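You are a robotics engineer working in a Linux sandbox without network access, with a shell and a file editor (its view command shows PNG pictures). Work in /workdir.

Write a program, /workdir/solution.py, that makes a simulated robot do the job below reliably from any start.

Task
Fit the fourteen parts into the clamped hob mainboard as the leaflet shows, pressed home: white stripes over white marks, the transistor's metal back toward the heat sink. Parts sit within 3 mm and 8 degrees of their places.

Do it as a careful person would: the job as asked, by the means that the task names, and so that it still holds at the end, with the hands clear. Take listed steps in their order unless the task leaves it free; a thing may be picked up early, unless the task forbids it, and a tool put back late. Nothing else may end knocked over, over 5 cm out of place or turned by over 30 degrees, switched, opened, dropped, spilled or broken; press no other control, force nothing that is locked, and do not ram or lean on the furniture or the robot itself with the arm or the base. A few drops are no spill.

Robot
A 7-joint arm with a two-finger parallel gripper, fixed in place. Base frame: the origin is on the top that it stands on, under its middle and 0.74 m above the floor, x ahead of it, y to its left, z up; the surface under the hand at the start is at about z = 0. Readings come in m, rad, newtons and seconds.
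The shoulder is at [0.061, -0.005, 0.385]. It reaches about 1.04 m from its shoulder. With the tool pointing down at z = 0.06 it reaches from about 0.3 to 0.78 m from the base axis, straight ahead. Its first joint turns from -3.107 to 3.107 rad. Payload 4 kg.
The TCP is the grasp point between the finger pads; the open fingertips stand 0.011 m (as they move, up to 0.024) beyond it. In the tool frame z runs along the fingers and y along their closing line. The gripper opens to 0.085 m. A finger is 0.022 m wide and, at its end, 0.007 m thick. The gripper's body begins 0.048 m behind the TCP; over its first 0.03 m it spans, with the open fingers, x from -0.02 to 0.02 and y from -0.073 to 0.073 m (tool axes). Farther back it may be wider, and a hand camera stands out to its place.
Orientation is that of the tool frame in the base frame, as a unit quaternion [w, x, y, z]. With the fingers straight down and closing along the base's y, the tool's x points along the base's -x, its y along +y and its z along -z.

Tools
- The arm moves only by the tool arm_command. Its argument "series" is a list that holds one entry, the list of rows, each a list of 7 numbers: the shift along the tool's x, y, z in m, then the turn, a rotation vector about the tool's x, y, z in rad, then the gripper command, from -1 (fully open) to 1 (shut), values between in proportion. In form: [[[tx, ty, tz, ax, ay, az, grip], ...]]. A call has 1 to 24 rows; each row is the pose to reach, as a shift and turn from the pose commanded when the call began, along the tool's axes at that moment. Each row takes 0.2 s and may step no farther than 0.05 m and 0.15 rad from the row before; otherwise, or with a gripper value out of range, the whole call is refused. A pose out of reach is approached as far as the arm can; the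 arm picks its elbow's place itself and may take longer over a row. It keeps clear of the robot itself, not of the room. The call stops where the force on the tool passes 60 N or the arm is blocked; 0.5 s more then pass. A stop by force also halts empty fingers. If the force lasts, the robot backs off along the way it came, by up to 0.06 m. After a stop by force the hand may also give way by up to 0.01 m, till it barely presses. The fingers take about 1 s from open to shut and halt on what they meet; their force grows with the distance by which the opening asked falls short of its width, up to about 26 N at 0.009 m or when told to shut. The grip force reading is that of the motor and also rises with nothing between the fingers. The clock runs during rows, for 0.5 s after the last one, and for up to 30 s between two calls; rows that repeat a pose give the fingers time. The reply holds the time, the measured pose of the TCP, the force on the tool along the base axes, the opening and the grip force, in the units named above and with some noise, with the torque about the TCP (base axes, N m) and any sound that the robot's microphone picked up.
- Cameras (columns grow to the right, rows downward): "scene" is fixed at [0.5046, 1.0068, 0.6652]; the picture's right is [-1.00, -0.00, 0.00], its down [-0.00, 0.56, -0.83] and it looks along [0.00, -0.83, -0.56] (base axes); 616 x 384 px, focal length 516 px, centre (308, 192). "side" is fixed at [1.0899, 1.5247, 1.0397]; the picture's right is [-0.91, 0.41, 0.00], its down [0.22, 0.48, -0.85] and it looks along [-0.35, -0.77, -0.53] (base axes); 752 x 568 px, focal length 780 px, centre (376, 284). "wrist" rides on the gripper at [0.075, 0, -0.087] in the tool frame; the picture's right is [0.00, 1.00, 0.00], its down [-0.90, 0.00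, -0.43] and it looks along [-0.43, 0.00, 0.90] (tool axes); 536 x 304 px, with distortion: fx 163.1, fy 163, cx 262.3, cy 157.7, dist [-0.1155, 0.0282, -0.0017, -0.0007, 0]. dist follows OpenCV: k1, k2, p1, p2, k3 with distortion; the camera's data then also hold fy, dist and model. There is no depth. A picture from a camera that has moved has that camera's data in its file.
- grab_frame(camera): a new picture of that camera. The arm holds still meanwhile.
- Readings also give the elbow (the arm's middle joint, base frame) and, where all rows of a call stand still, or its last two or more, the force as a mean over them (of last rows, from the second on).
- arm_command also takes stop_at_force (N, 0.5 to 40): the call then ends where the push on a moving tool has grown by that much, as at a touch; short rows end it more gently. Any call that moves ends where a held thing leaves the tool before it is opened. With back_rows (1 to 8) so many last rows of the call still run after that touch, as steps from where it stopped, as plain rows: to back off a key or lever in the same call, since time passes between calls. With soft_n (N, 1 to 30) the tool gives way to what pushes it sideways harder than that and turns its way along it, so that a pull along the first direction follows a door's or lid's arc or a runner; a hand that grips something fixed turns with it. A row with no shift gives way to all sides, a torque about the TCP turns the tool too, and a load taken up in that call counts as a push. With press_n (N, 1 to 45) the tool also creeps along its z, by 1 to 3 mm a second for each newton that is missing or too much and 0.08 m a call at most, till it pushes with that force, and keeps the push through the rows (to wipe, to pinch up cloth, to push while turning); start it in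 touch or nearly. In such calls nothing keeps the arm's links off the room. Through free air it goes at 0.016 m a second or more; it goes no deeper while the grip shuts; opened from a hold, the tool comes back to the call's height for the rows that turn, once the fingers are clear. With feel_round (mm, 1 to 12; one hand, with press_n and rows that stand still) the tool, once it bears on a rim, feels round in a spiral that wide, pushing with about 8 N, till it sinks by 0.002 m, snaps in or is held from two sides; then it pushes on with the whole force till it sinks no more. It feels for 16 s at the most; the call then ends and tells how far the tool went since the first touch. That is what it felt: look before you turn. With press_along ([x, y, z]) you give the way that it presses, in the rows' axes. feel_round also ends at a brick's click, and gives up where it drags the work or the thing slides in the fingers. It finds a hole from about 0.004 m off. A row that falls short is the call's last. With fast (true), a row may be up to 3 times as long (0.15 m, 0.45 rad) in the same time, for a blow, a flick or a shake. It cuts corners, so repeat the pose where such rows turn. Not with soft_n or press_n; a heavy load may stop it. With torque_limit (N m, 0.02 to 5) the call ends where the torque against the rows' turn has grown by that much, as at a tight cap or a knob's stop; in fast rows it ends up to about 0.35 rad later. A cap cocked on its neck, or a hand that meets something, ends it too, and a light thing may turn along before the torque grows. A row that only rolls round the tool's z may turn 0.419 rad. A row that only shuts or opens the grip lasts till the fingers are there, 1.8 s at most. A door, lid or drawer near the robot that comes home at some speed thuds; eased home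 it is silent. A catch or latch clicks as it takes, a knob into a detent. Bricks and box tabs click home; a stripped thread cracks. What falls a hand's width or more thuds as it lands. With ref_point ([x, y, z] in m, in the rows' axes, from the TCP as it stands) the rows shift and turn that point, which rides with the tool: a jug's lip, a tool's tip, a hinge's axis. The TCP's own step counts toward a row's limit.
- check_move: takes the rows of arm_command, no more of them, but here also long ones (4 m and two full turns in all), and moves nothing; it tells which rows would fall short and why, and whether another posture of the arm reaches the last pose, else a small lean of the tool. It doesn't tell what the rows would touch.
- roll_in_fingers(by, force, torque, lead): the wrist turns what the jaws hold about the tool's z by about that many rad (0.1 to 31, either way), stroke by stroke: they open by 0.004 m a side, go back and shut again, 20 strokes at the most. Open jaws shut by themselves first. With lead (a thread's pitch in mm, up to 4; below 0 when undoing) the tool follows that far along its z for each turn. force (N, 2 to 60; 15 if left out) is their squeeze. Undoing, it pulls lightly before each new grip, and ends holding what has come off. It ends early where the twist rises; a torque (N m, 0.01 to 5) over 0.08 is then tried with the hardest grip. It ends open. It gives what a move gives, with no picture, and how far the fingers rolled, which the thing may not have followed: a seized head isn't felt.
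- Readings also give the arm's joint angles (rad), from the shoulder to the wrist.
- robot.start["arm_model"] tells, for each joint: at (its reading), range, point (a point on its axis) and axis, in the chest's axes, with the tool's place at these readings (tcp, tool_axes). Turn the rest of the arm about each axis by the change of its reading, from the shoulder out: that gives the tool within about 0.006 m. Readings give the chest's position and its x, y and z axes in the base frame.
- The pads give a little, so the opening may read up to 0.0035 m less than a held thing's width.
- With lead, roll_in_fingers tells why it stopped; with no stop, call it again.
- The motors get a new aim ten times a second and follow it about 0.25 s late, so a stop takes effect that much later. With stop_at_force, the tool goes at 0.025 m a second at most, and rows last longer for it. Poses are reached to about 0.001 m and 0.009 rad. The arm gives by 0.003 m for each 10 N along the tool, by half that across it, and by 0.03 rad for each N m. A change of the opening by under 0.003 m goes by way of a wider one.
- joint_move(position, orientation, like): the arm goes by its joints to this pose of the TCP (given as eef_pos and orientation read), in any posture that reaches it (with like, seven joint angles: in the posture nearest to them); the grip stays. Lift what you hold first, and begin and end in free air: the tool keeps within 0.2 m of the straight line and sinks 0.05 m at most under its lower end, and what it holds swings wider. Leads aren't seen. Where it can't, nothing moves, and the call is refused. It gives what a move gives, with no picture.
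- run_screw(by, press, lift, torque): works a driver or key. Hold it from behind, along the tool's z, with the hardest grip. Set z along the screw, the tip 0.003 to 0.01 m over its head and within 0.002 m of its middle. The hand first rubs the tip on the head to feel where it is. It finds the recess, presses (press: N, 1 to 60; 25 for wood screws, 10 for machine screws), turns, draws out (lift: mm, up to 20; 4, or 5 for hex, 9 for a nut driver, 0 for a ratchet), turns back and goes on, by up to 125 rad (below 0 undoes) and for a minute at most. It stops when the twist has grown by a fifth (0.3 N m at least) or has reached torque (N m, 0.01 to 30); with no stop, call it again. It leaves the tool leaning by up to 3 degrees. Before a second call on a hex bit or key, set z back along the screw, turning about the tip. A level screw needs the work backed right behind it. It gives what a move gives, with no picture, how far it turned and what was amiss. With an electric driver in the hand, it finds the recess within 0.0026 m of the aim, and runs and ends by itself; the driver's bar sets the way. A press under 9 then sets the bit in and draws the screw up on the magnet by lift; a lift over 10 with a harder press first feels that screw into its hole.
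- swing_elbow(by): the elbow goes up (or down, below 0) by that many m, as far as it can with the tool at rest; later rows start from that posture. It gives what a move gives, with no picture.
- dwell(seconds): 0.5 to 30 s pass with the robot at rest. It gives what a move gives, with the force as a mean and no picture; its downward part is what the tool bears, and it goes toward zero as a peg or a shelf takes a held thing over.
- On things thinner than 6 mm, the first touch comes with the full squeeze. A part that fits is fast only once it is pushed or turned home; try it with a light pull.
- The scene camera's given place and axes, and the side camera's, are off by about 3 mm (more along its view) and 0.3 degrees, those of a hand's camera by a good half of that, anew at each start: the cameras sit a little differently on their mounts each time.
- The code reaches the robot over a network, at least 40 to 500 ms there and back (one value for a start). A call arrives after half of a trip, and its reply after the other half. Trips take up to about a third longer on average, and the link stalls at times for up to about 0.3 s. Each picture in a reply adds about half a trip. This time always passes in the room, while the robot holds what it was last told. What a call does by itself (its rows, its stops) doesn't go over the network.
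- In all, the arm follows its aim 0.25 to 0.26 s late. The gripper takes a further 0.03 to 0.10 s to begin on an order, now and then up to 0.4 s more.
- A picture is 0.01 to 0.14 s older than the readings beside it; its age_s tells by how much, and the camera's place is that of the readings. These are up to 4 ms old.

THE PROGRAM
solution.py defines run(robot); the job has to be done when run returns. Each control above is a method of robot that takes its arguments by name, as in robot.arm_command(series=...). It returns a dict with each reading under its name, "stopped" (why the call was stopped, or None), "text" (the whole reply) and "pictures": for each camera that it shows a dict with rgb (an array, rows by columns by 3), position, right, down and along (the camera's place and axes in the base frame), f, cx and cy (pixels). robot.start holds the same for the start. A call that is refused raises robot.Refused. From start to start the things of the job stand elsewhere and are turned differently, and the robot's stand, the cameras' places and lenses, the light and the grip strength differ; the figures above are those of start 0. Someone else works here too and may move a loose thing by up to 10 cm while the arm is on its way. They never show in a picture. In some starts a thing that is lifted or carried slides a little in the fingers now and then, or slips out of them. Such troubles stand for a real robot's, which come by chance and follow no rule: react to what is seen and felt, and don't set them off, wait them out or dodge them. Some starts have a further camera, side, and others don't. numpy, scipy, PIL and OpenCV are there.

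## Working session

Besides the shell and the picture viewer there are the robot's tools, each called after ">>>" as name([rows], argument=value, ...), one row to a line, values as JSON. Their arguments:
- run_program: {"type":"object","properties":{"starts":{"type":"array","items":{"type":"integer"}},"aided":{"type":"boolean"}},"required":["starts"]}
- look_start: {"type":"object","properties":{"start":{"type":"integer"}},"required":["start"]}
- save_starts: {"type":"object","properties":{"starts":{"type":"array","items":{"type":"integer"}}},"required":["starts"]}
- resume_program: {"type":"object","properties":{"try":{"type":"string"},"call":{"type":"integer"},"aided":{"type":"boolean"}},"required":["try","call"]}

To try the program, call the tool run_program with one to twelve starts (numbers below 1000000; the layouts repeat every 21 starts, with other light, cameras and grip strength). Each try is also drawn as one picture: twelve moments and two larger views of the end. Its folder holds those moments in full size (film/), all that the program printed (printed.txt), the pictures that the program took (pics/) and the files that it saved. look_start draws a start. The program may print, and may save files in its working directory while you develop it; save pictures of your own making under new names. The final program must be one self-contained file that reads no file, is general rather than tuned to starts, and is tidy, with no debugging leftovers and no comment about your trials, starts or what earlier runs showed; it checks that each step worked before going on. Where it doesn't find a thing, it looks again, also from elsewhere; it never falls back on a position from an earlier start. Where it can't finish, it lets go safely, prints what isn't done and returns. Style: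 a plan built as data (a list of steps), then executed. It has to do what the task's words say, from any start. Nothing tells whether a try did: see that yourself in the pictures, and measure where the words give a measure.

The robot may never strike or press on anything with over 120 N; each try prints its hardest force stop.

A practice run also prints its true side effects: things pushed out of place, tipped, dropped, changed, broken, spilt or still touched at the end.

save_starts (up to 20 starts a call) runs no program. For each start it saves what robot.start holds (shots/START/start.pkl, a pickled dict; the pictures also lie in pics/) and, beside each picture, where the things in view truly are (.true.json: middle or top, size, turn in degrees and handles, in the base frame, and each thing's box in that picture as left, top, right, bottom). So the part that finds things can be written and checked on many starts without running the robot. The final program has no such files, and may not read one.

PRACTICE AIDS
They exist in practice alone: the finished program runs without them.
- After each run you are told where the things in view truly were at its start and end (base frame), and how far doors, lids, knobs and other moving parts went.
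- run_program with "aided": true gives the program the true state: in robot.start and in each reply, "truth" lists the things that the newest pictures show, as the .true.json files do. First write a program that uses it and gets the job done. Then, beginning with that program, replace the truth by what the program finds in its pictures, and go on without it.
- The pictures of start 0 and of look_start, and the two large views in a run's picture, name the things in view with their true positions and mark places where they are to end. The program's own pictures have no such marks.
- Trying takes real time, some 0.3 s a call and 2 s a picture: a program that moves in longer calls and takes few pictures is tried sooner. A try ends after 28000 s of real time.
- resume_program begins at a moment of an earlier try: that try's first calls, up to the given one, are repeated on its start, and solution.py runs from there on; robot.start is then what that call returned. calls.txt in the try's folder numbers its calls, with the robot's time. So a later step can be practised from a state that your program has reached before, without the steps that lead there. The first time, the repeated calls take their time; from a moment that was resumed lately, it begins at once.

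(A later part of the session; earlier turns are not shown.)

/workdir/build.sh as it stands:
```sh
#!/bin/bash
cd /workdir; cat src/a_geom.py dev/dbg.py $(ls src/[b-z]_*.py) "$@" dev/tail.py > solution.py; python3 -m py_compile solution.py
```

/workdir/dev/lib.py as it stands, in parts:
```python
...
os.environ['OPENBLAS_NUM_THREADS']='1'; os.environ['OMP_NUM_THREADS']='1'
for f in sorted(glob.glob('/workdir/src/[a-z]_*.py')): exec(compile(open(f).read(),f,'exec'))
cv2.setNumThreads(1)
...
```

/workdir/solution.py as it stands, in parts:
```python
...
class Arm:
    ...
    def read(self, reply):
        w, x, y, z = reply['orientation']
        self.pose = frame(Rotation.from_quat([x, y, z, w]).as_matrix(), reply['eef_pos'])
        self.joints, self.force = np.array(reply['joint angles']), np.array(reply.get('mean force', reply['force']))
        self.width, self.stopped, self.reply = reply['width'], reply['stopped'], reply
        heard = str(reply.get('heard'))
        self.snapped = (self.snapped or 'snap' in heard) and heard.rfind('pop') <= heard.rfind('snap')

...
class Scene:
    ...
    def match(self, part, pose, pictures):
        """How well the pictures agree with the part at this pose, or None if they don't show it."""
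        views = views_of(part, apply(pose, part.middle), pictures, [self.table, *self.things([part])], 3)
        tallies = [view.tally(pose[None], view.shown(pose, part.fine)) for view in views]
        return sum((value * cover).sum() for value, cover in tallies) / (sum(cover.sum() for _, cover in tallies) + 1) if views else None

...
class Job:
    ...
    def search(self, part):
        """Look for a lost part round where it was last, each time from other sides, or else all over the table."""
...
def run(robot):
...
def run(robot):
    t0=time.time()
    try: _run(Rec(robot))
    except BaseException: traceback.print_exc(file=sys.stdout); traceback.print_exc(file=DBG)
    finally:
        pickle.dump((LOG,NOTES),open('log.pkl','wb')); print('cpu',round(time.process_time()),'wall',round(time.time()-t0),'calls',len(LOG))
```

```bash
cd /workdir; cp -r src old/src11; grep -n "debug(\|note(\|inhand(\|tag(\|dbg\|truth\|TRUTH" src/*.py | grep -vE ":\s*(debug|note|inhand)\(" | cut -c1-200; cat src/f_sight.py; sed -n 135,220p src/e_board.py
```

```text
src/i_job.py:74:        return tag(Picture(data, self.gains, Thing(hand_solids(self.arm.width), self.arm.pose)).mounted(self.mount), self)
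src/i_job.py:218:        [debug('RELOCATED', other.name, pose_text(scene, other, other.pose), truth_text(scene, other, other.pose)) for other, pose in zip(doubtful, before) if other.pose is not pose]
src/i_job.py:341:        self.dbg = home, pins, np.c_[across, ahead, Z]


# ---------------------------------------------------------------- finding a part's pose in pictures

FLAT, LEANING, PERCHED = range(3)  # a part lies on a level, touches one, or rests on other things


def backdrop(colours, paints):
    """The likeness of these colours to the paints that are expected there or close by; pink and green blur to grey."""
    def near(paint, reach):
        return cv2.dilate(np.uint8(paints == paint), np.ones((reach, reach)))

    unknown = np.maximum(likeness(colours, 'white'), 8)
    likely = near('pink', 6) * near('table', 6) * np.maximum(likeness(colours, 'metal'), likeness(colours, 'grey'))
    for paint in np.unique(paints):
        likely = np.maximum(likely, near(paint, 4) * (unknown if paint in ('any', 'mirror', 'print') else likeness(colours, paint)))
    return likely + 2 * STRAY


class View:
    """What one picture says about a part near a place: for each of its paints, how much each pixel speaks for it."""

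    def __init__(self, picture, part, place, others):
        self.picture, self.part, self.eye = picture, part, picture.pose[:3, 3]
        ball = picture.project(place + (part.radius + 15 * MM) * 0.85 * lattice(*[(-1, 0, 1)] * 3))
        self.low = np.maximum(ball[ball[:, 0] > -100].min(0).astype(int), 0)
        high = ball.max(0).astype(int)
        self.window = np.s_[self.low[1]:high[1], self.low[0]:high[0]]
        self.depth, paints = picture.render(others, self.window)
        colours = picture.rgb[self.window]
        behind = backdrop(colours, paints)
        self.purity, self.strange = purities(colours, behind), 1 / (1 + (behind / 1.5) ** 2)
        level = np.log(colours + 25)
        glint = cv2.morphologyEx(level.min(-1), cv2.MORPH_TOPHAT, cv2.getStructuringElement(cv2.MORPH_ELLIPSE, (7, 7)))
        glint = np.tanh((glint - 0.1) / 0.2)
        slope = np.sqrt(sum((np.gradient(level, axis=axis) ** 2).mean(-1) for axis in (0, 1)))
        edge = np.log(0.3 + slope / 0.06)
        marks = {'pin': 5 * glint, 'ridge': 3 * glint, 'edge': edge, 'print': 1 + edge, 'any': 0 * edge}
        if 'mirror' in part.paints:
            bright, dark = likeness(colours, 'metal') + likeness(colours, 'white'), likeness(colours, 'black')
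            marks.update(mirror=np.maximum(contrast(bright, behind + 2 * dark), 0), black=contrast(dark, behind + 0.02 * bright))
        layers = [marks[paint] if paint in marks else contrast(likeness(colours, paint), behind) for paint in part.paints]
        self.height = len(colours) + 2
        self.evidence = np.vstack([np.pad(layer, ((0, 2), (0, 0))) for layer in layers]).astype(np.float32)

    def shown(self, pose, surface):
        """The patches of the part's surface that it doesn't hide itself."""
        eye = apply(inverse(pose), self.eye).astype(np.float32)
        points, areas, paints = surface
        facing = np.flatnonzero(((eye - points) * areas).sum(1) > -0.1 * np.linalg.norm(eye) * np.linalg.norm(areas, axis=1))
        rays = points[facing] + 0.03 * MM * areas[facing] / np.linalg.norm(areas[facing], axis=1, keepdims=True) - eye
        hits = self.part.cast(eye, rays).min(0)
        keep = facing[(hits > 0.999) | ((rays * areas[facing]).sum(1) > 0)]
        return points[keep].T, areas[keep].T, paints[keep]

    def tally(self, poses, shown):
        """For each pose and patch: the evidence at its pixel, and how many pixels it covers in plain sight."""
        points, areas, paints = shown
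        local = (inverse(self.picture.pose) @ poses).astype(np.float32)
        x, y, z = np.moveaxis(local[:, :3, :3] @ points + local[:, :3, 3:], 1, 0)
        eyes = -np.einsum('kij,ki->kj', local[:, :3, :3], local[:, :3, 3])
        distance = np.sqrt(x * x + y * y + z * z)
        cover = np.maximum(eyes @ areas - (points * areas).sum(0), 0) / distance ** 3 * self.picture.focal[0] ** 2
        columns, rows = (np.float32(value - low) for value, low in zip(self.picture.pixels(x, y, z), self.low))
        cover *= cv2.remap(self.depth, columns, rows, cv2.INTER_NEAREST) > distance - 2 * MM
        return cv2.remap(self.evidence, columns, rows + np.float32(paints * self.height), cv2.INTER_LINEAR), cover

    def agreement(self, pose):
        """The pixels that bear out the part at this pose, and those that it would cover or leave unexplained round it."""
        depth, paints = self.picture.render([Thing(self.part.solids, pose)], self.window)
        covered = depth < self.depth
        core = covered & np.isin(paints, list(PAINTS))
        scale = self.picture.focal[0] / np.linalg.norm(self.eye - apply(pose, self.part.middle))
        away = cv2.distanceTransform(np.uint8(~covered), cv2.DIST_L2, 3)
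        borne = sum(self.purity[paint][core & (paints == paint)].sum() for paint in np.unique(paints[core]))
        shine = self.purity['metal'][covered & (paints == 'mirror')].sum()
        return borne + shine, shine + core.sum() + self.strange[(away > 1.5) & (away < 1.5 + 7 * MM * scale)].sum() + 15


def views_of(part, place, pictures, others, count):
    """Views from those pictures that show the place best."""
    def blur(picture):
        pixel = picture.project(place)
        if not (12 < pixel[0] < picture.rgb.shape[1] - 12 and 12 < pixel[1] < picture.rgb.shape[0] - 12):
            return np.inf
        x, y = pixel.astype(int)
        distance = np.linalg.norm(picture.pose[:3, 3] - place)
        depth = picture.render(others, np.s_[y - 4:y + 5:2, x - 4:x + 5:2])[0]
        return distance / picture.focal[0] if (depth > distance - 0.012).mean() > 0.5 else np.inf

    ranked = sorted(((blur(picture), i) for i, picture in enumerate(pictures)))
    return [View(pictures[i], part, place, others) for size, i in ranked[:count] if size < min(3 * ranked[0][0], 4 * MM)]


def resting(part, turns, places, level):
    """The part turned in these ways, with its middle at these places, or over them with its lowest point on a level."""
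    poses = np.tile(np.eye(4), (len(turns), 1, 1))
    poses[:, :3, :3], poses[:, :3, 3] = turns, places - turns @ part.middle
    if level is not None:
        poses[:, 2, 3] = level - (turns[:, 2] @ part.hull.T).min(1)
    return poses


def climb(part, pose, views, surface, free, strides):
    """Improve the pose as far as it is free; gives its score and the pose."""
    def scores(steps):
        spins, rolls = (Rotation.from_rotvec(way / part.radius).as_matrix() for way in (steps[:, 3:6], steps[:, 6:] * 3 * Z))
        poses = resting(part, spins @ pose[:3, :3] @ rolls, apply(pose, part.middle) + steps[:, :3], level)
        return poses, sum(np.einsum('kn,kn->k', *view.tally(poses, patches)) for view, patches in zip(views, shown))

    level = None if free == PERCHED else apply(pose, part.hull)[:, 2].min()
    for number, stride in enumerate(strides):
        if number % 4 == 0 or number == len(strides) - 1:
            shown = [view.shown(pose, surface) for view in views]
        ways = [0, 1, 5] + ([], [3, 4], [2, 3, 4])[free] + [6] * bool(part.shape == 'can' and abs(pose[2, 2]) < 0.9)
        axes = np.eye(7)[ways] * stride * MM
        _, (here, *around) = scores(np.vstack([0 * axes[:1], axes, -axes]))
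        ahead, back = np.reshape(around, (2, -1))
        best = np.clip((ahead - back) / 2 / np.maximum(2 * here - ahead - back, np.abs(ahead - back).max() / 3 + 1e-6), -1.5, 1.5)
        poses, values = scores(np.outer((0, 0.5, 1, 2), best @ axes))
        pose = poses[values.argmax()]
    return values.max(), pose


def difference(part, A, B):
    """The angle between two poses, but for turns that leave the part as it was."""
    if part.shape == 'rod':
        return np.arccos(min(abs(A[:3, 0] @ B[:3, 0]), 1))
    relative = A[:3, :3].T @ B[:3, :3]
    return min(np.arccos(np.clip((np.trace(turn(angle * DEG * Z) @ relative) - 1) / 2, -1, 1)) for angle in part.turns)


def lean_of(part, pose):
    """By how much the pose is off the nearest way of lying on a level surface."""
    up = pose[2, :3]
    if part.shape == 'rod':
        return np.arcsin(min(abs(up[0]), 1))
    if part.shape == 'can':
        return min(abs(np.arccos(np.clip(up[2], -1, 1)) - np.arccos(rest[2])) for rest in part.rests)
    return np.arccos(min(1, max(turn(angle * DEG * Z) @ rest @ up for rest in part.rests for angle in part.turns)))


def distinct(part, found, count, angle=25 * DEG):
    """The best of these (score, pose, free) that differ from one another."""
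    kept = []
    for item in sorted(found, key=lambda item: -item[0]):
        if len(kept) < count and all(difference(part, item[1], other[1]) > angle or item[2] != other[2] for other in kept):
            kept.append(item)
    return kept


def seeds(part, place, levels, frees):
    """Ways in which the part may rest near the place, as (pose, free)."""
    found = []
    for level, up in itertools.product([*levels] + [None] * (PERCHED in frees), part.rests):
        span = 180 if part.shape == 'rod' or abs(up[2]) > 0.99 and 180 in part.turns else 360
        turns = np.array([turn(yaw * DEG * Z) @ swing(up, Z) for yaw in range(0, span, 30)])
        found += [(pose, PERCHED if level is None else FLAT) for pose in resting(part, turns, place, level)]
        if up[2] > 0.99 and level and abs(level - FOAM_TOP) < MM and len(part.pins):
            found += [(pose, FLAT) for pose in resting(part, turns, place, level - PIN)]
    turns = Rotation.random(150, random_state=0).as_matrix()
    return found + [(pose, free) for free in frees for pose in resting(part, turns, place, min(levels) if free == LEANING else None)]


def fit_of(pose, views):
    """From 0 to about 0.7: how well the part at this pose accounts for what the views show."""
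    borne, claimed = np.sum([view.agreement(pose) for view in views], 0)
    return borne / claimed


@dataclass
class Estimate:
    pose: np.ndarray
    fit: float
    match: float
    lead: float
    leaning: bool

    @property
    def merit(self):
        return self.fit * (self.match + 0.3)


def estimate(part, place, views, levels, obstacles, thorough=True):
    """The pose that explains the views best, the share of it that matches, and its lead over other poses."""
    def room(pose):
        return obstacles.distances(apply(pose, part.skin[part.skin[:, 2] >= 0])).min(initial=1) / MM

    def improve(items, surface, strides, count):
        better = []
        for _, pose, free in items:
            score, pose = climb(part, pose, views, surface, free, strides)
            doubt = 0.02 * max(-room(pose) - 2.5, 0) + free * (0.04 + min(0.03 * max(room(pose) - 2, 0), 0.15))
            doubt += 0.15 * (pose[2, 2] < -0.9 and part.thin)
            over = apply(pose, part.hull)[:, 2].min() - levels
            unlike_flat = lean_of(part, pose) > 6 * DEG or np.abs(over).min() > 2.5 * MM
            if free == FLAT or unlike_flat and over.max() > -2 * MM:
                better.append((score - doubt * abs(score), pose, free))
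        return distinct(part, better, count)

    crowded = obstacles.distances(place[None]).min() < part.radius + 8 * MM
    frees = [LEANING] * bool(crowded and thorough) + [PERCHED] * bool(crowded and part.handled)
    starts = [(*climb(part, pose, views[:3], part.coarse, FLAT, (3,)), free) for pose, free in seeds(part, place, levels, frees)]
    found = [item for free, count in enumerate((30, 14, 14) if thorough else (8, 0, 6))
             for item in distinct(part, [item for item in starts if item[2] == free], count, 15 * DEG)]
    found += [(0, part.pose, free) for free in frees if thorough and part.pose is not None]
    found = improve(found, part.coarse, (3, 2, 2, 1), 12 + 6 * (PERCHED in frees) if thorough else 2)
    hops = [(0, pose @ frame(at=X * way * part.size[0] / 12), free) for _, pose, free in found[:2] for way in (-1, 1)]
    found = improve(found + hops * ('ridge' in part.paints), part.fine, (1.5, 1, 1, 0.5, 0.5), 6)
    if thorough:
        freed = [(0, pose, other) for _, pose, free in found[:2] for other in {LEANING, *frees} if other > free]
        found = improve(found + freed, part.fine, (1, 1, 0.7, 0.5, 0.3, 0.3), 8)
    if not found:
        return None
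    score, pose, free = found[0]
    cover = sum(view.tally(pose[None], view.shown(pose, part.fine))[1].sum() for view in views)
    rival = max([other[0] for other in found if difference(part, pose, other[1]) > 25 * DEG], default=0)
    return Estimate(pose, fit_of(pose, views) / max(-room(pose) / 5, 1), score / (cover + 1), (score - rival) / (cover + 1), free != FLAT)
    def rectangles(self, evidence, size, rim, yaws, count=1):
        """Rectangles of this size with the most evidence inside and the least on a rim round them: (vote, pose)."""
        votes, half = [], np.array(size) / 2
        reach = int((np.linalg.norm(half) + rim) / self.cell)
        grid = np.stack(np.meshgrid(*[np.arange(-reach, reach + 1) * self.cell] * 2), -1)
        for yaw in yaws:
            beyond = (np.abs(grid @ turn(yaw * Z)[:2, :2]) - half).max(-1)
            kernel = np.clip(-2 * beyond / self.cell, -1, 1) * (beyond < rim) * np.where(beyond < -rim, 0.3, 1)
            kernel = (kernel / np.abs(kernel).sum()).astype(np.float32)
            votes.append(cv2.filter2D(evidence.astype(np.float32), -1, kernel, borderType=cv2.BORDER_CONSTANT))
        best = np.argmax(votes, 0)
        return [(vote, frame(self.pose[:3, :3] @ turn(yaws[best[y, x]] * Z), self.place((x, y))))
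                for vote, (x, y) in self.peaks(np.max(votes, 0), min(size), count)]


def find_rectangles(evidence, around, span, size, count=1, yaws=np.arange(-90, 90, 5) * DEG):
    """Seek rectangles in the plane of a frame, roughly and then finely; the best come first."""
    sheet, found = Sheet(around, span, 5 * MM), []
    for _, pose in sheet.rectangles(evidence(sheet.points), size, 15 * MM, yaws, count):
        close = Sheet(pose, np.add(size, 0.06), MM)
        found += close.rectangles(evidence(close.points), size, 6 * MM, np.arange(-4, 4.1, 0.5) * DEG)
    return sorted(found, key=lambda item: -item[0])


def boards_in(picture, around, span):
    """Orange rectangles of the board's size, as (vote, pose), turned so that the white marks are in front."""
    def orange(points):
        red, green, blue = np.moveaxis(picture.sample(points), -1, 0)
        return np.where((red > green) & (green > 1.4 * blue) & (red > 45), 1, np.where(np.isnan(red), 0, -1))

    found = []
    for vote, pose in find_rectangles(orange, frame(at=(*around[:2], BOARD_TOP)), (span, span), BOARD_SIZE, 3):
        blue = np.nan_to_num(picture.sample(Sheet(pose, (0.216, 0.132), MM).points)[..., 2])
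        backwards = blue[14:34, 130:172].mean() < blue[::-1, ::-1][14:34, 130:172].mean()
        found.append((vote, pose @ frame(turn(np.pi * backwards * Z))))
    return found


def holes_in(picture, board, holes, loose):
    """The numbers and pixels of the board's holes that this picture shows."""
    sheet = Sheet(board, (0.24, 0.13), 0.25 * MM)
    red = np.nan_to_num(picture.sample(sheet.points)[..., 0])
    usable = cv2.blur((red > 0.3 * np.percentile(red, 80)).astype(np.float32), (33, 33)) > 0.9
    level = np.log(np.maximum(red, 5))
    spots = (cv2.GaussianBlur(level, (0, 0), 1.6) - cv2.GaussianBlur(level, (0, 0), 4.8)) * usable
    reach, best = 32 if loose else 6, (np.inf, None)
    for scale, yaw in lattice(np.linspace(0.95, 1.05, 13), np.linspace(-0.03, 0.03, 9)) if loose else [(1, 0)]:
        cells = sheet.cells(scale * holes @ turn(yaw * Z).T).round().astype(int)
        votes = sum(spots[y - reach:y + reach + 1, x - reach:x + reach + 1] for x, y in cells)
        if votes.min() < best[0]:
            best = votes.min(), cells + np.unravel_index(votes.argmin(), votes.shape)[::-1] - reach
    numbers, pixels = [], []
    offsets = np.stack(np.meshgrid(np.arange(-5, 6), np.arange(-5, 6)), -1)
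    for number, (x, y) in enumerate(best[1]):
        window = spots[y - 5:y + 6, x - 5:x + 6]
        dx, dy = offsets.reshape(-1, 2)[window.argmin()]
        x, y = x + dx, y + dy
        if max(abs(dx), abs(dy)) < 5 and window.min() < -0.025 and usable[y - 8:y + 9, x - 8:x + 9].all():
            weight = np.maximum(window.min() / 2 - spots[y - 5:y + 6, x - 5:x + 6], 0)
            numbers.append(number)
            pixels.append(picture.project(sheet.place((x, y) + np.tensordot(weight, offsets, 2) / weight.sum())))
    return np.array(numbers, int), np.reshape(pixels, (-1, 2))


def calibrate(pictures, board, holes):
    """The board's pose, the hand camera's mounting error, and the share of the holes that agree with them."""
    def unpack(values):
        return frame(turn(values[2] * Z), (*values[:2], BOARD_TOP)), values[3:]

    def residuals(values):
        pose, mount = unpack(values)
        misses = [(picture.mounted(mount).project(apply(pose, holes[numbers])) - pixels).ravel()
                  for picture, (numbers, pixels) in zip(pictures, seen)]
        return np.concatenate([mount / [0.01, 0.01, 0.02, 0.015, 0.015, 0.015], *misses])

    values = np.r_[board[:2, 3], np.arctan2(board[1, 0], board[0, 0]), np.zeros(6)]
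    for loose in (True, True, False):
        board, mount = unpack(values)
        seen = [holes_in(picture.mounted(mount), board, holes, loose) for picture in pictures]
        values = least_squares(residuals, values, loss='soft_l1', f_scale=0.3, x_scale='jac').x
    misses = np.linalg.norm(residuals(values)[6:].reshape(-1, 2), axis=1)
    return *unpack(values), (misses < 0.7).sum() / (len(holes) * len(pictures))
```

```bash
cd /workdir; cat > final.sh <<'E'
#!/bin/bash
# builds the tidy program from src/ into $1 (default solution.py)
cd /workdir; python3 - "${1:-solution.py}" <<'P'
import glob,re,sys
s=''.join(open(f).read() for f in ['dev/head.py']+sorted(glob.glob('src/[a-z]_*.py')))
out=[]
for l in s.split('\n'):
    if re.match(r"\s*(\[?debug\(|note\(|inhand\(|self\.dbg =|before = \[other)",l): continue
    l=re.sub(r'return tag\((.*), self\)$',r'return \1',l)
    out.append(l)
s='\n'.join(out)
s=re.sub(r'\n+(# -{20,})',r'\n\n\n\1',s).rstrip()+'\n'
open(sys.argv[1],'w').write(s); compile(s,'f','exec')
assert not re.search(r'debug|dbg|truth|TRUTH|traceback|pickle|open\(',s)
print(len(s.split('\n')),'lines; longest',max(map(len,s.split('\n'))),'; over 140:',sum(len(l)>140 for l in s.split('\n')))
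P
E
chmod +x final.sh; cat > dev/head.py <<'E'
"""Fits the fourteen parts into the clamped hob mainboard, in the leaflet's order.

The hand camera finds the board, what stands round it and the parts, by matching models of them to its pictures.
A part is looked at from close by, laid down anew until it can be gripped for its seat, felt into its holes and
pressed until it is heard to snap home. The plan is the list of steps in run(), at the end of this file.
"""
E
./final.sh /tmp/final.py; head -5 runs/022_start53/calls.txt | cut -c1-250; ./build.sh
```

```text
2185 lines; longest 155 ; over 140: 9
1 3.9 s arm_command
2 6.8 s arm_command
3 7.0 s grab_frame
4 12.2 s arm_command
5 12.4 s grab_frame
```

>>> run_program(starts=[63,66,67,68,70,72,73,74,78,79,80,83], aided=true)

```text
start 63: the program ran to its end; ended at 2140 s after 999 calls; force stops 0; side effects: none; picture: runs/023_start63/film.png
truly, at the start (base frame, m): heat sink middle [0.75, 0.443, 0.019], turned -2.0 degrees; power transistor middle [0.759, 0.297, 0.022], turned -135.0 degrees; rectifier module middle [0.315, -0.071, 0.021], turned -117.0 degrees; ring choke middle [0.38, 0.096, 0.008], turned 129.0 degrees; black film capacitor middle [0.691, 0.064, 0.009], turned -149.0 degrees; control card middle [0.35, -0.112, 0.025], turned -117.0 degrees; grey film capacitor middle [0.552, 0.288, 0.01], turned 153.0 degrees; small transformer middle [0.611, -0.029, 0.014], turned -173.0 degrees; ceramic fuse middle [0.352, -0.276, 0.003], turned 44.0 degrees; yellow film capacitor middle [0.75, 0.113, 0.007], turned 43.0 degrees; white relay middle [0.461, -0.117, 0.008], turned -28.0 degrees; blue can capacitor middle [0.654, -0.007, 0.007], turned 160.0 degrees; purple can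 capacitor middle [0.642, 0.364, 0.006], turned 105.0 degrees; buzzer middle [0.525, -0.108, 0.01], turned 159.0 degrees
truly, at the end (base frame, m): heat sink middle [0.608, 0.079, 0.034], turned 45.0 degrees; power transistor middle [0.613, 0.111, 0.028], turned -135.0 degrees; rectifier module middle [0.58, 0.078, 0.027], turned -135.0 degrees; ring choke middle [0.551, 0.022, 0.035], turned 45.0 degrees; black film capacitor middle [0.512, -0.017, 0.031], turned -135.0 degrees; control card middle [0.576, 0.115, 0.031], turned -135.0 degrees; grey film capacitor middle [0.525, 0.055, 0.032], turned 45.0 degrees; small transformer middle [0.484, 0.014, 0.028], turned 45.0 degrees; ceramic fuse middle [0.567, 0.157, 0.027], turned -135.0 degrees; yellow film capacitor middle [0.533, 0.123, 0.028], turned 45.0 degrees; white relay middle [0.506, 0.096, 0.025], turned 45.0 degrees; blue can capacitor middle [0.484, 0.074, 0.03], turned -135.0 degrees; purple can capacitor middle [0.464, 0.054, 0.029], turned -135.0 degrees; buzzer middle [0.444, 0.033, 0.024], turned -135.0 degrees; pink parts block middle [0.313, -0.076, 0.012], turned -117.0 degrees; leaflet middle [0.728, -0.115, 0.133], turned -134.0 degrees
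heat sink: it has been moved; trying again
heat sink: the fingers did not shut on it as they should; trying again
heat sink: it has been moved; trying again
heat sink: the fingers did not shut on it as they should; trying again
heat sink: it is not where it seemed to be; trying again
heat sink: it is not where it seemed to be; trying again
heat sink: the fingers did not shut on it as they should; trying again
heat sink: it slipped out of the fingers; trying again
All fourteen parts are fitted.
cpu 249 wall 1405 calls 999

start 66: the program ran to its end; ended at 1698 s after 799 calls; force stops 0; side effects: none; picture: runs/023_start66/film.png
truly, at the start (base frame, m): heat sink middle [0.476, 0.311, 0.019], turned 158.0 degrees; power transistor middle [0.759, 0.297, 0.022], turned -135.0 degrees; rectifier module middle [0.3, -0.027, 0.021], turned -120.0 degrees; ring choke middle [0.443, 0.193, 0.008], turned 85.0 degrees; black film capacitor middle [0.408, -0.339, 0.009], turned 121.0 degrees; control card middle [0.333, -0.069, 0.025], turned -120.0 degrees; grey film capacitor middle [0.736, 0.136, 0.01], turned 27.0 degrees; small transformer middle [0.559, 0.267, 0.014], turned 22.0 degrees; ceramic fuse middle [0.56, 0.057, 0.023], turned -57.0 degrees; yellow film capacitor middle [0.636, 0.37, 0.007], turned 91.0 degrees; white relay middle [0.356, -0.236, 0.008], turned -111.0 degrees; blue can capacitor middle [0.492, -0.124, 0.007], turned -49.0 degrees; purple can capacitor middle [0.514, 0.227, 0.006], turned -56.0 degrees; buzzer middle [0.469, -0.064, 0.008], turned 38.0 degrees; leaflet middle [0.754, -0.069, 0.133], turned -135.0 degrees; pink parts block middle [0.298, -0.031, 0.012], turned -120.0 degrees
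truly, at the end (base frame, m): heat sink middle [0.608, 0.079, 0.034], turned -135.0 degrees; power transistor middle [0.613, 0.111, 0.028], turned -135.0 degrees; rectifier module middle [0.581, 0.079, 0.027], turned -135.0 degrees; ring choke middle [0.552, 0.023, 0.036], turned 45.0 degrees; black film capacitor middle [0.512, -0.017, 0.031], turned -135.0 degrees; control card middle [0.575, 0.114, 0.031], turned -135.0 degrees; grey film capacitor middle [0.525, 0.055, 0.032], turned -135.0 degrees; small transformer middle [0.484, 0.014, 0.028], turned 45.0 degrees; ceramic fuse middle [0.567, 0.157, 0.027], turned -135.0 degrees; yellow film capacitor middle [0.533, 0.123, 0.028], turned 45.0 degrees; white relay middle [0.506, 0.096, 0.026], turned -135.0 degrees; blue can capacitor middle [0.484, 0.074, 0.03], turned -135.0 degrees; purple can capacitor middle [0.464, 0.054, 0.027], turned -135.0 degrees; buzzer middle [0.444, 0.033, 0.024], turned -135.0 degrees; pink parts block middle [0.296, -0.032, 0.012], turned -120.0 degrees; leaflet middle [0.754, -0.069, 0.133], turned -135.0 degrees
heat sink: it slipped out of the fingers; trying again
transistor: it slipped out of the fingers; trying again
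black capacitor: it slipped out of the fingers; trying again
All fourteen parts are fitted.
cpu 162 wall 1181 calls 799

start 67: the program ran to its end; ended at 1709 s after 771 calls; force stops 0; side effects: none; picture: runs/023_start67/film.png
truly, at the start (base frame, m): heat sink middle [0.462, -0.402, 0.019], turned 10.0 degrees; power transistor middle [0.525, -0.275, 0.022], turned -176.0 degrees; rectifier module middle [0.001, -0.231, 0.021], turned 177.0 degrees; ring choke middle [0.286, -0.101, 0.008], turned -146.0 degrees; black film capacitor middle [0.331, -0.393, 0.009], turned 42.0 degrees; control card middle [-0.021, -0.28, 0.025], turned 177.0 degrees; grey film capacitor middle [0.423, -0.073, 0.01], turned 46.0 degrees; small transformer middle [0.354, -0.067, 0.014], turned 100.0 degrees; ceramic fuse middle [0.089, -0.358, 0.003], turned 78.0 degrees; yellow film capacitor middle [0.173, -0.381, 0.007], turned -46.0 degrees; white relay middle [0.07, -0.331, 0.008], turned 6.0 degrees; blue can capacitor middle [-0.135, -0.336, 0.007], turned -120.0 degrees; purple can capacitor middle [0.598, -0.375, 0.006], turned 143.0 degrees; buzzer middle [-0.185, -0.179, 0.01], turned 144.0 degrees; pink parts block middle [0.463, -0.28, 0.007], turned -176.0 degrees
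truly, at the end (base frame, m): heat sink middle [0.286, -0.324, 0.033], turned -180.0 degrees; power transistor middle [0.312, -0.305, 0.028], turned -180.0 degrees; rectifier module middle [0.266, -0.305, 0.027], turned -180.0 degrees; ring choke middle [0.206, -0.324, 0.036], turned -180.0 degrees; black film capacitor middle [0.15, -0.324, 0.032], turned 0.0 degrees; control card middle [0.289, -0.276, 0.032], turned -180.0 degrees; grey film capacitor middle [0.21, -0.282, 0.032], turned 180.0 degrees; small transformer middle [0.152, -0.282, 0.028], turned 0.0 degrees; ceramic fuse middle [0.312, -0.24, 0.027], turned 180.0 degrees; yellow film capacitor middle [0.264, -0.24, 0.028], turned 180.0 degrees; white relay middle [0.226, -0.24, 0.025], turned -180.0 degrees; blue can capacitor middle [0.194, -0.24, 0.03], turned -180.0 degrees; purple can capacitor middle [0.166, -0.24, 0.028], turned -180.0 degrees; buzzer middle [0.137, -0.24, 0.025], turned -180.0 degrees; pink parts block middle [-0.004, -0.23, 0.012], turned 178.0 degrees; leaflet middle [0.23, -0.538, 0.133], turned 180.0 degrees
transformer: it has been moved; trying again
transformer: it is not where it seemed to be; trying again
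All fourteen parts are fitted.
cpu 138 wall 1151 calls 771

start 68: the program ran to its end; ended at 1964 s after 797 calls; force stops 0; side effects: none; picture: runs/023_start68/film.png
truly, at the start (base frame, m): heat sink middle [0.649, 0.369, 0.019], turned 127.0 degrees; power transistor middle [0.618, 0.297, 0.022], turned -135.0 degrees; rectifier module middle [0.217, -0.104, 0.021], turned -135.0 degrees; ring choke middle [0.583, 0.134, 0.008], turned -55.0 degrees; black film capacitor middle [0.283, -0.222, 0.009], turned 117.0 degrees; control card middle [0.238, -0.153, 0.025], turned -135.0 degrees; grey film capacitor middle [0.311, 0.332, 0.01], turned -42.0 degrees; small transformer middle [0.811, 0.19, 0.014], turned 99.0 degrees; ceramic fuse middle [0.361, 0.192, 0.003], turned 17.0 degrees; yellow film capacitor middle [0.742, 0.17, 0.007], turned 143.0 degrees; white relay middle [0.314, -0.046, 0.008], turned 58.0 degrees; blue can capacitor middle [0.108, -0.245, 0.007], turned 136.0 degrees; purple can capacitor middle [0.722, 0.231, 0.006], turned -118.0 degrees; buzzer middle [0.369, -0.238, 0.01], turned -153.0 degrees; leaflet middle [0.602, -0.056, 0.133], turned -133.0 degrees; pink parts block middle [0.574, 0.253, 0.007], turned -135.0 degrees
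truly, at the end (base frame, m): heat sink middle [0.467, 0.079, 0.034], turned -135.0 degrees; power transistor middle [0.471, 0.111, 0.028], turned -135.0 degrees; rectifier module middle [0.439, 0.079, 0.027], turned -135.0 degrees; ring choke middle [0.41, 0.022, 0.036], turned -135.0 degrees; black film capacitor middle [0.371, -0.017, 0.031], turned 45.0 degrees; control card middle [0.434, 0.114, 0.031], turned -135.0 degrees; grey film capacitor middle [0.383, 0.055, 0.032], turned -135.0 degrees; small transformer middle [0.342, 0.014, 0.029], turned -135.0 degrees; ceramic fuse middle [0.425, 0.157, 0.027], turned -135.0 degrees; yellow film capacitor middle [0.392, 0.123, 0.029], turned -135.0 degrees; white relay middle [0.365, 0.096, 0.025], turned 45.0 degrees; blue can capacitor middle [0.342, 0.073, 0.03], turned -135.0 degrees; purple can capacitor middle [0.322, 0.054, 0.028], turned -135.0 degrees; buzzer middle [0.302, 0.033, 0.024], turned 45.0 degrees; pink parts block middle [0.212, -0.109, 0.012], turned -135.0 degrees; leaflet middle [0.602, -0.056, 0.133], turned -133.0 degrees
rectifier: it has been moved; trying again
buzzer: the arm finds no way there; trying again
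All fourteen parts are fitted.
cpu 188 wall 1305 calls 797

start 70: the simulator could not run this start; take another

start 72: the program ran to its end; ended at 2395 s after 1099 calls; force stops 0; side effects: none; picture: runs/023_start72/film.png
truly, at the start (base frame, m): heat sink middle [0.813, 0.149, 0.019], turned 121.0 degrees; power transistor middle [0.653, 0.372, 0.022], turned -132.0 degrees; rectifier module middle [0.275, -0.025, 0.021], turned -136.0 degrees; ring choke middle [0.509, 0.059, 0.017], turned -135.0 degrees; black film capacitor middle [0.408, -0.041, 0.009], turned 106.0 degrees; control card middle [0.295, -0.075, 0.025], turned -136.0 degrees; grey film capacitor middle [0.641, 0.177, 0.01], turned 135.0 degrees; small transformer middle [0.739, 0.393, 0.014], turned -153.0 degrees; ceramic fuse middle [0.562, 0.105, 0.003], turned -120.0 degrees; yellow film capacitor middle [0.685, 0.206, 0.007], turned 23.0 degrees; white relay middle [0.327, -0.116, 0.008], turned -38.0 degrees; blue can capacitor middle [0.393, -0.086, 0.007], turned -68.0 degrees; purple can capacitor middle [0.484, 0.37, 0.006], turned 105.0 degrees; buzzer middle [0.368, 0.04, 0.01], turned -157.0 degrees; leaflet middle [0.626, -0.048, 0.133], turned -136.0 degrees; pink parts block middle [0.271, -0.029, 0.012], turned -136.0 degrees
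truly, at the end (base frame, m): heat sink middle [0.538, 0.15, 0.033], turned 45.0 degrees; power transistor middle [0.542, 0.182, 0.028], turned -135.0 degrees; rectifier module middle [0.51, 0.15, 0.027], turned -135.0 degrees; ring choke middle [0.481, 0.093, 0.035], turned 45.0 degrees; black film capacitor middle [0.441, 0.054, 0.031], turned -135.0 degrees; control card middle [0.505, 0.185, 0.031], turned -135.0 degrees; grey film capacitor middle [0.454, 0.126, 0.032], turned -135.0 degrees; small transformer middle [0.413, 0.085, 0.028], turned 45.0 degrees; ceramic fuse middle [0.499, 0.23, 0.027], turned -135.0 degrees; yellow film capacitor middle [0.463, 0.194, 0.029], turned 45.0 degrees; white relay middle [0.436, 0.167, 0.025], turned -135.0 degrees; blue can capacitor middle [0.414, 0.145, 0.03], turned -135.0 degrees; purple can capacitor middle [0.393, 0.125, 0.028], turned -135.0 degrees; buzzer middle [0.373, 0.104, 0.025], turned 45.0 degrees; pink parts block middle [0.269, -0.03, 0.012], turned -136.0 degrees; leaflet middle [0.626, -0.048, 0.133], turned -136.0 degrees
black capacitor: it slipped out of the fingers; trying again
grey capacitor: the pins do not find their holes; trying again
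blue can: the arm finds no way there; trying again
blue can: it is not to be seen; trying again
blue can: it is not to be seen; trying again
blue can: it is not to be seen; trying again
All fourteen parts are fitted.
cpu 209 wall 1514 calls 1099

start 73: the program ran to its end; ended at 2629 s after 1108 calls; force stops 0; side effects: none; picture: runs/023_start73/film.png
truly, at the start (base frame, m): heat sink middle [0.648, 0.248, 0.023], turned -5.0 degrees; power transistor middle [0.794, 0.301, 0.022], turned -119.0 degrees; rectifier module middle [0.289, -0.072, 0.021], turned -144.0 degrees; ring choke middle [0.438, 0.268, 0.008], turned -66.0 degrees; black film capacitor middle [0.532, -0.07, 0.014], turned 62.0 degrees; control card middle [0.303, -0.124, 0.025], turned -144.0 degrees; grey film capacitor middle [0.648, 0.024, 0.014], turned 127.0 degrees; small transformer middle [0.434, 0.153, 0.014], turned 33.0 degrees; ceramic fuse middle [0.369, -0.276, 0.003], turned -137.0 degrees; yellow film capacitor middle [0.628, -0.005, 0.007], turned -138.0 degrees; white relay middle [0.6, -0.234, 0.008], turned 116.0 degrees; blue can capacitor middle [0.457, -0.121, 0.007], turned 176.0 degrees; purple can capacitor middle [0.576, 0.395, 0.006], turned 88.0 degrees; buzzer middle [0.468, -0.149, 0.01], turned 128.0 degrees
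truly, at the end (base frame, m): heat sink middle [0.608, 0.079, 0.033], turned -135.0 degrees; power transistor middle [0.613, 0.111, 0.029], turned -135.0 degrees; rectifier module middle [0.581, 0.079, 0.027], turned -135.0 degrees; ring choke middle [0.552, 0.023, 0.035], turned 45.0 degrees; black film capacitor middle [0.512, -0.017, 0.031], turned 45.0 degrees; control card middle [0.576, 0.115, 0.031], turned -135.0 degrees; grey film capacitor middle [0.525, 0.055, 0.032], turned 45.0 degrees; small transformer middle [0.483, 0.014, 0.028], turned -135.0 degrees; ceramic fuse middle [0.568, 0.158, 0.027], turned -135.0 degrees; yellow film capacitor middle [0.533, 0.123, 0.028], turned 45.0 degrees; white relay middle [0.506, 0.096, 0.025], turned 45.0 degrees; blue can capacitor middle [0.484, 0.074, 0.031], turned -135.0 degrees; purple can capacitor middle [0.464, 0.054, 0.028], turned -135.0 degrees; buzzer middle [0.444, 0.034, 0.024], turned -135.0 degrees; leaflet middle [0.776, -0.063, 0.133], turned -134.0 degrees; pink parts block middle [0.764, 0.247, 0.007], turned -119.0 degrees
heat sink: the arm finds no way there; trying again
heat sink: the arm finds no way there; trying again
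heat sink: it is not where it seemed to be; trying again
heat sink: it is not where it seemed to be; trying again
heat sink: it is not where it seemed to be; trying again
heat sink: it is not to be seen; trying again
heat sink: it is not to be seen; trying again
heat sink: it is not to be seen; trying again
heat sink: it is not where it seemed to be; trying again
heat sink: it is not where it seemed to be; trying again
heat sink: it is not where it seemed to be; trying again
heat sink: it is not where it seemed to be; trying again
heat sink: it is not where it seemed to be; trying again
Not done: the heat sink is not fitted
transistor: it slipped out of the fingers; trying again
heat sink: it is not where it seemed to be; trying again
heat sink: it is not where it seemed to be; trying again
All fourteen parts are fitted.
cpu 374 wall 1723 calls 1108

start 74: the program ran to its end; ended at 1958 s after 855 calls; force stops 0; side effects: none; picture: runs/023_start74/film.png
truly, at the start (base frame, m): heat sink middle [0.208, 0.551, 0.014], turned -88.0 degrees; power transistor middle [0.306, 0.657, 0.022], turned -88.0 degrees; rectifier module middle [0.217, 0.091, 0.021], turned -98.0 degrees; ring choke middle [0.485, 0.646, 0.008], turned 49.0 degrees; black film capacitor middle [0.448, 0.309, 0.009], turned -85.0 degrees; control card middle [0.264, 0.064, 0.025], turned -98.0 degrees; grey film capacitor middle [0.459, 0.345, 0.015], turned -175.0 degrees; small transformer middle [0.185, 0.656, 0.014], turned 15.0 degrees; ceramic fuse middle [0.318, 0.325, 0.023], turned -159.0 degrees; yellow film capacitor middle [0.175, 0.469, 0.007], turned 128.0 degrees; white relay middle [0.338, 0.118, 0.008], turned 170.0 degrees; blue can capacitor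 middle [0.402, 0.179, 0.007], turned -160.0 degrees; purple can capacitor middle [0.203, 0.309, 0.006], turned -2.0 degrees; buzzer middle [0.291, -0.097, 0.01], turned -160.0 degrees; pink parts block middle [0.309, 0.595, 0.007], turned -88.0 degrees
truly, at the end (base frame, m): heat sink middle [0.374, 0.386, 0.033], turned 90.0 degrees; power transistor middle [0.355, 0.412, 0.028], turned -90.0 degrees; rectifier module middle [0.355, 0.366, 0.028], turned -90.0 degrees; ring choke middle [0.374, 0.306, 0.035], turned 90.0 degrees; black film capacitor middle [0.374, 0.25, 0.031], turned 90.0 degrees; control card middle [0.326, 0.387, 0.031], turned -90.0 degrees; grey film capacitor middle [0.332, 0.31, 0.032], turned 90.0 degrees; small transformer middle [0.332, 0.252, 0.029], turned -90.0 degrees; ceramic fuse middle [0.29, 0.415, 0.027], turned 90.0 degrees; yellow film capacitor middle [0.29, 0.365, 0.029], turned 90.0 degrees; white relay middle [0.29, 0.326, 0.025], turned -90.0 degrees; blue can capacitor middle [0.29, 0.294, 0.03], turned -90.0 degrees; purple can capacitor middle [0.29, 0.266, 0.027], turned -90.0 degrees; buzzer middle [0.29, 0.237, 0.024], turned -90.0 degrees; pink parts block middle [0.216, 0.083, 0.012], turned -98.0 degrees; leaflet middle [0.597, 0.356, 0.133], turned -91.0 degrees
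heat sink: the arm finds no way there; trying again
heat sink: it is not to be seen; trying again
heat sink: it is not to be seen; trying again
heat sink: it is not to be seen; trying again
All fourteen parts are fitted.
cpu 221 wall 1339 calls 855

start 78: the program ran to its end; ended at 1732 s after 689 calls; force stops 0; side effects: none; picture: runs/023_start78/film.png
truly, at the start (base frame, m): heat sink middle [0.345, -0.197, 0.019], turned 38.0 degrees; power transistor middle [0.447, -0.327, 0.022], turned 180.0 degrees; rectifier module middle [-0.12, -0.278, 0.021], turned 176.0 degrees; ring choke middle [0.464, -0.078, 0.008], turned 128.0 degrees; black film capacitor middle [0.014, -0.43, 0.009], turned 177.0 degrees; control card middle [-0.143, -0.327, 0.025], turned 176.0 degrees; grey film capacitor middle [0.234, -0.234, 0.01], turned -4.0 degrees; small transformer middle [0.362, -0.447, 0.014], turned -108.0 degrees; ceramic fuse middle [-0.105, -0.429, 0.003], turned -80.0 degrees; yellow film capacitor middle [0.47, -0.418, 0.014], turned 119.0 degrees; white relay middle [-0.036, -0.389, 0.008], turned 81.0 degrees; blue can capacitor middle [0.167, -0.214, 0.007], turned -57.0 degrees; purple can capacitor middle [0.552, -0.372, 0.006], turned 15.0 degrees; buzzer middle [-0.109, -0.523, 0.01], turned 116.0 degrees; pink parts block middle [0.385, -0.327, 0.007], turned 180.0 degrees
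truly, at the end (base frame, m): heat sink middle [0.186, -0.374, 0.034], turned 180.0 degrees; power transistor middle [0.212, -0.355, 0.028], turned 180.0 degrees; rectifier module middle [0.166, -0.355, 0.027], turned 180.0 degrees; ring choke middle [0.106, -0.374, 0.035], turned 180.0 degrees; black film capacitor middle [0.05, -0.374, 0.031], turned 180.0 degrees; control card middle [0.188, -0.326, 0.031], turned 180.0 degrees; grey film capacitor middle [0.11, -0.332, 0.032], turned 180.0 degrees; small transformer middle [0.052, -0.332, 0.028], turned 180.0 degrees; ceramic fuse middle [0.212, -0.29, 0.027], turned 0.0 degrees; yellow film capacitor middle [0.164, -0.29, 0.029], turned 0.0 degrees; white relay middle [0.126, -0.29, 0.025], turned 0.0 degrees; blue can capacitor middle [0.094, -0.29, 0.03], turned 180.0 degrees; purple can capacitor middle [0.066, -0.29, 0.027], turned 180.0 degrees; buzzer middle [0.037, -0.29, 0.024], turned 180.0 degrees; pink parts block middle [-0.125, -0.278, 0.012], turned 176.0 degrees; leaflet middle [0.157, -0.585, 0.133], turned 177.0 degrees
black capacitor: it is not where it seemed to be; trying again
All fourteen parts are fitted.
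cpu 124 wall 1068 calls 689

start 79: the program ran to its end; ended at 2035 s after 969 calls; force stops 0; side effects: none; picture: runs/023_start79/film.png
truly, at the start (base frame, m): heat sink middle [0.468, 0.488, 0.019], turned 87.0 degrees; power transistor middle [0.644, 0.389, 0.022], turned -131.0 degrees; rectifier module middle [0.241, -0.013, 0.021], turned -134.0 degrees; ring choke middle [0.488, 0.289, 0.008], turned 56.0 degrees; black film capacitor middle [0.133, -0.215, 0.009], turned -108.0 degrees; control card middle [0.263, -0.062, 0.025], turned -134.0 degrees; grey film capacitor middle [0.755, 0.19, 0.01], turned 159.0 degrees; small transformer middle [0.522, 0.416, 0.014], turned -4.0 degrees; yellow film capacitor middle [0.312, 0.361, 0.007], turned 153.0 degrees; white relay middle [0.206, -0.14, 0.008], turned 132.0 degrees; blue can capacitor middle [0.333, -0.084, 0.007], turned -88.0 degrees; purple can capacitor middle [0.361, 0.232, 0.006], turned -166.0 degrees; buzzer middle [0.47, 0.066, 0.01], turned -18.0 degrees
truly, at the end (base frame, m): heat sink middle [0.467, 0.15, 0.034], turned -135.0 degrees; power transistor middle [0.472, 0.182, 0.028], turned -135.0 degrees; rectifier module middle [0.439, 0.149, 0.028], turned -135.0 degrees; ring choke middle [0.41, 0.093, 0.035], turned 45.0 degrees; black film capacitor middle [0.371, 0.054, 0.031], turned 45.0 degrees; control card middle [0.434, 0.185, 0.031], turned -135.0 degrees; grey film capacitor middle [0.383, 0.126, 0.032], turned 45.0 degrees; small transformer middle [0.342, 0.085, 0.029], turned -135.0 degrees; ceramic fuse middle [0.426, 0.228, 0.027], turned -135.0 degrees; yellow film capacitor middle [0.392, 0.194, 0.028], turned -135.0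 degrees; white relay middle [0.365, 0.167, 0.025], turned 45.0 degrees; blue can capacitor middle [0.342, 0.144, 0.03], turned -135.0 degrees; purple can capacitor middle [0.323, 0.125, 0.028], turned -135.0 degrees; buzzer middle [0.302, 0.104, 0.024], turned -135.0 degrees; pink parts block middle [0.233, -0.019, 0.012], turned -135.0 degrees; leaflet middle [0.598, -0.009, 0.133], turned -134.0 degrees
grey capacitor: it slipped out of the fingers; trying again
grey capacitor: it slipped out of the fingers; trying again
relay: the fingers met something; trying again
relay: the fingers met something; trying again
relay: the fingers met something; trying again
relay: the fingers met something; trying again
All fourteen parts are fitted.
cpu 192 wall 1304 calls 969

start 80: the program ran to its end; ended at 1921 s after 786 calls; force stops 0; side effects: none; picture: runs/023_start80/film.png
truly, at the start (base frame, m): heat sink middle [0.385, -0.503, 0.019], turned -90.0 degrees; power transistor middle [0.397, -0.327, 0.022], turned 180.0 degrees; rectifier module middle [-0.188, -0.324, 0.021], turned 179.0 degrees; ring choke middle [0.182, -0.22, 0.008], turned 131.0 degrees; black film capacitor middle [-0.031, -0.46, 0.009], turned 57.0 degrees; control card middle [-0.209, -0.373, 0.025], turned 179.0 degrees; grey film capacitor middle [0.14, -0.459, 0.01], turned 141.0 degrees; small transformer middle [0.347, -0.138, 0.014], turned -112.0 degrees; ceramic fuse middle [0.093, -0.207, 0.003], turned 8.0 degrees; yellow film capacitor middle [0.093, -0.448, 0.007], turned -178.0 degrees; white relay middle [-0.072, -0.348, 0.008], turned -37.0 degrees; blue can capacitor middle [-0.218, -0.457, 0.007], turned 44.0 degrees; purple can capacitor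 middle [0.265, -0.44, 0.006], turned 157.0 degrees; buzzer middle [-0.326, -0.448, 0.01], turned 177.0 degrees; pink parts block middle [0.335, -0.327, 0.007], turned 180.0 degrees; leaflet middle [0.08, -0.588, 0.133], turned 180.0 degrees
truly, at the end (base frame, m): heat sink middle [0.136, -0.374, 0.033], turned 0.0 degrees; power transistor middle [0.162, -0.355, 0.028], turned 180.0 degrees; rectifier module middle [0.116, -0.355, 0.027], turned 180.0 degrees; ring choke middle [0.056, -0.374, 0.035], turned 0.0 degrees; black film capacitor middle [0.0, -0.374, 0.031], turned 180.0 degrees; control card middle [0.138, -0.326, 0.031], turned 180.0 degrees; grey film capacitor middle [0.06, -0.332, 0.032], turned 0.0 degrees; small transformer middle [0.002, -0.332, 0.028], turned 180.0 degrees; ceramic fuse middle [0.161, -0.29, 0.027], turned 180.0 degrees; yellow film capacitor middle [0.114, -0.29, 0.028], turned 180.0 degrees; white relay middle [0.076, -0.29, 0.026], turned 180.0 degrees; blue can capacitor middle [0.044, -0.29, 0.03], turned -180.0 degrees; purple can capacitor middle [0.016, -0.29, 0.028], turned -180.0 degrees; buzzer middle [-0.013, -0.29, 0.024], turned 180.0 degrees; pink parts block middle [-0.193, -0.324, 0.012], turned 179.0 degrees; leaflet middle [0.08, -0.588, 0.133], turned -180.0 degrees
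ring choke: it slipped out of the fingers; trying again
buzzer: the arm finds no way there; trying again
All fourteen parts are fitted.
cpu 180 wall 1233 calls 786

start 83: the program ran to its end; ended at 1693 s after 730 calls; force stops 0; side effects: none; picture: runs/023_start83/film.png
truly, at the start (base frame, m): heat sink middle [0.674, 0.17, 0.019], turned 0.0 degrees; power transistor middle [0.638, 0.337, 0.022], turned -139.0 degrees; rectifier module middle [0.269, -0.071, 0.021], turned -149.0 degrees; ring choke middle [0.361, 0.164, 0.008], turned 52.0 degrees; black film capacitor middle [0.493, -0.053, 0.009], turned -146.0 degrees; control card middle [0.278, -0.124, 0.025], turned -149.0 degrees; grey film capacitor middle [0.67, 0.411, 0.01], turned 65.0 degrees; small transformer middle [0.763, 0.266, 0.014], turned 71.0 degrees; ceramic fuse middle [0.186, -0.2, 0.003], turned 74.0 degrees; yellow film capacitor middle [0.715, 0.366, 0.007], turned -14.0 degrees; white relay middle [0.313, -0.223, 0.008], turned 19.0 degrees; blue can capacitor middle [0.401, -0.168, 0.007], turned -21.0 degrees; purple can capacitor middle [0.409, 0.195, 0.006], turned -19.0 degrees; buzzer middle [0.35, -0.203, 0.01], turned 125.0 degrees; leaflet middle [0.643, -0.112, 0.133], turned -137.0 degrees; pink parts block middle [0.591, 0.296, 0.007], turned -139.0 degrees
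truly, at the end (base frame, m): heat sink middle [0.538, 0.079, 0.033], turned -135.0 degrees; power transistor middle [0.542, 0.111, 0.028], turned -135.0 degrees; rectifier module middle [0.51, 0.079, 0.027], turned -135.0 degrees; ring choke middle [0.481, 0.023, 0.036], turned 45.0 degrees; black film capacitor middle [0.441, -0.017, 0.032], turned 45.0 degrees; control card middle [0.505, 0.114, 0.031], turned -135.0 degrees; grey film capacitor middle [0.454, 0.055, 0.032], turned -135.0 degrees; small transformer middle [0.413, 0.014, 0.028], turned -135.0 degrees; ceramic fuse middle [0.498, 0.158, 0.027], turned 45.0 degrees; yellow film capacitor middle [0.462, 0.123, 0.028], turned -135.0 degrees; white relay middle [0.436, 0.096, 0.026], turned -135.0 degrees; blue can capacitor middle [0.413, 0.074, 0.031], turned -135.0 degrees; purple can capacitor middle [0.393, 0.054, 0.028], turned -135.0 degrees; buzzer middle [0.373, 0.034, 0.024], turned -135.0 degrees; pink parts block middle [0.264, -0.074, 0.012], turned -148.0 degrees; leaflet middle [0.643, -0.112, 0.133], turned -137.0 degrees
All fourteen parts are fitted.
cpu 133 wall 1079 calls 730
```

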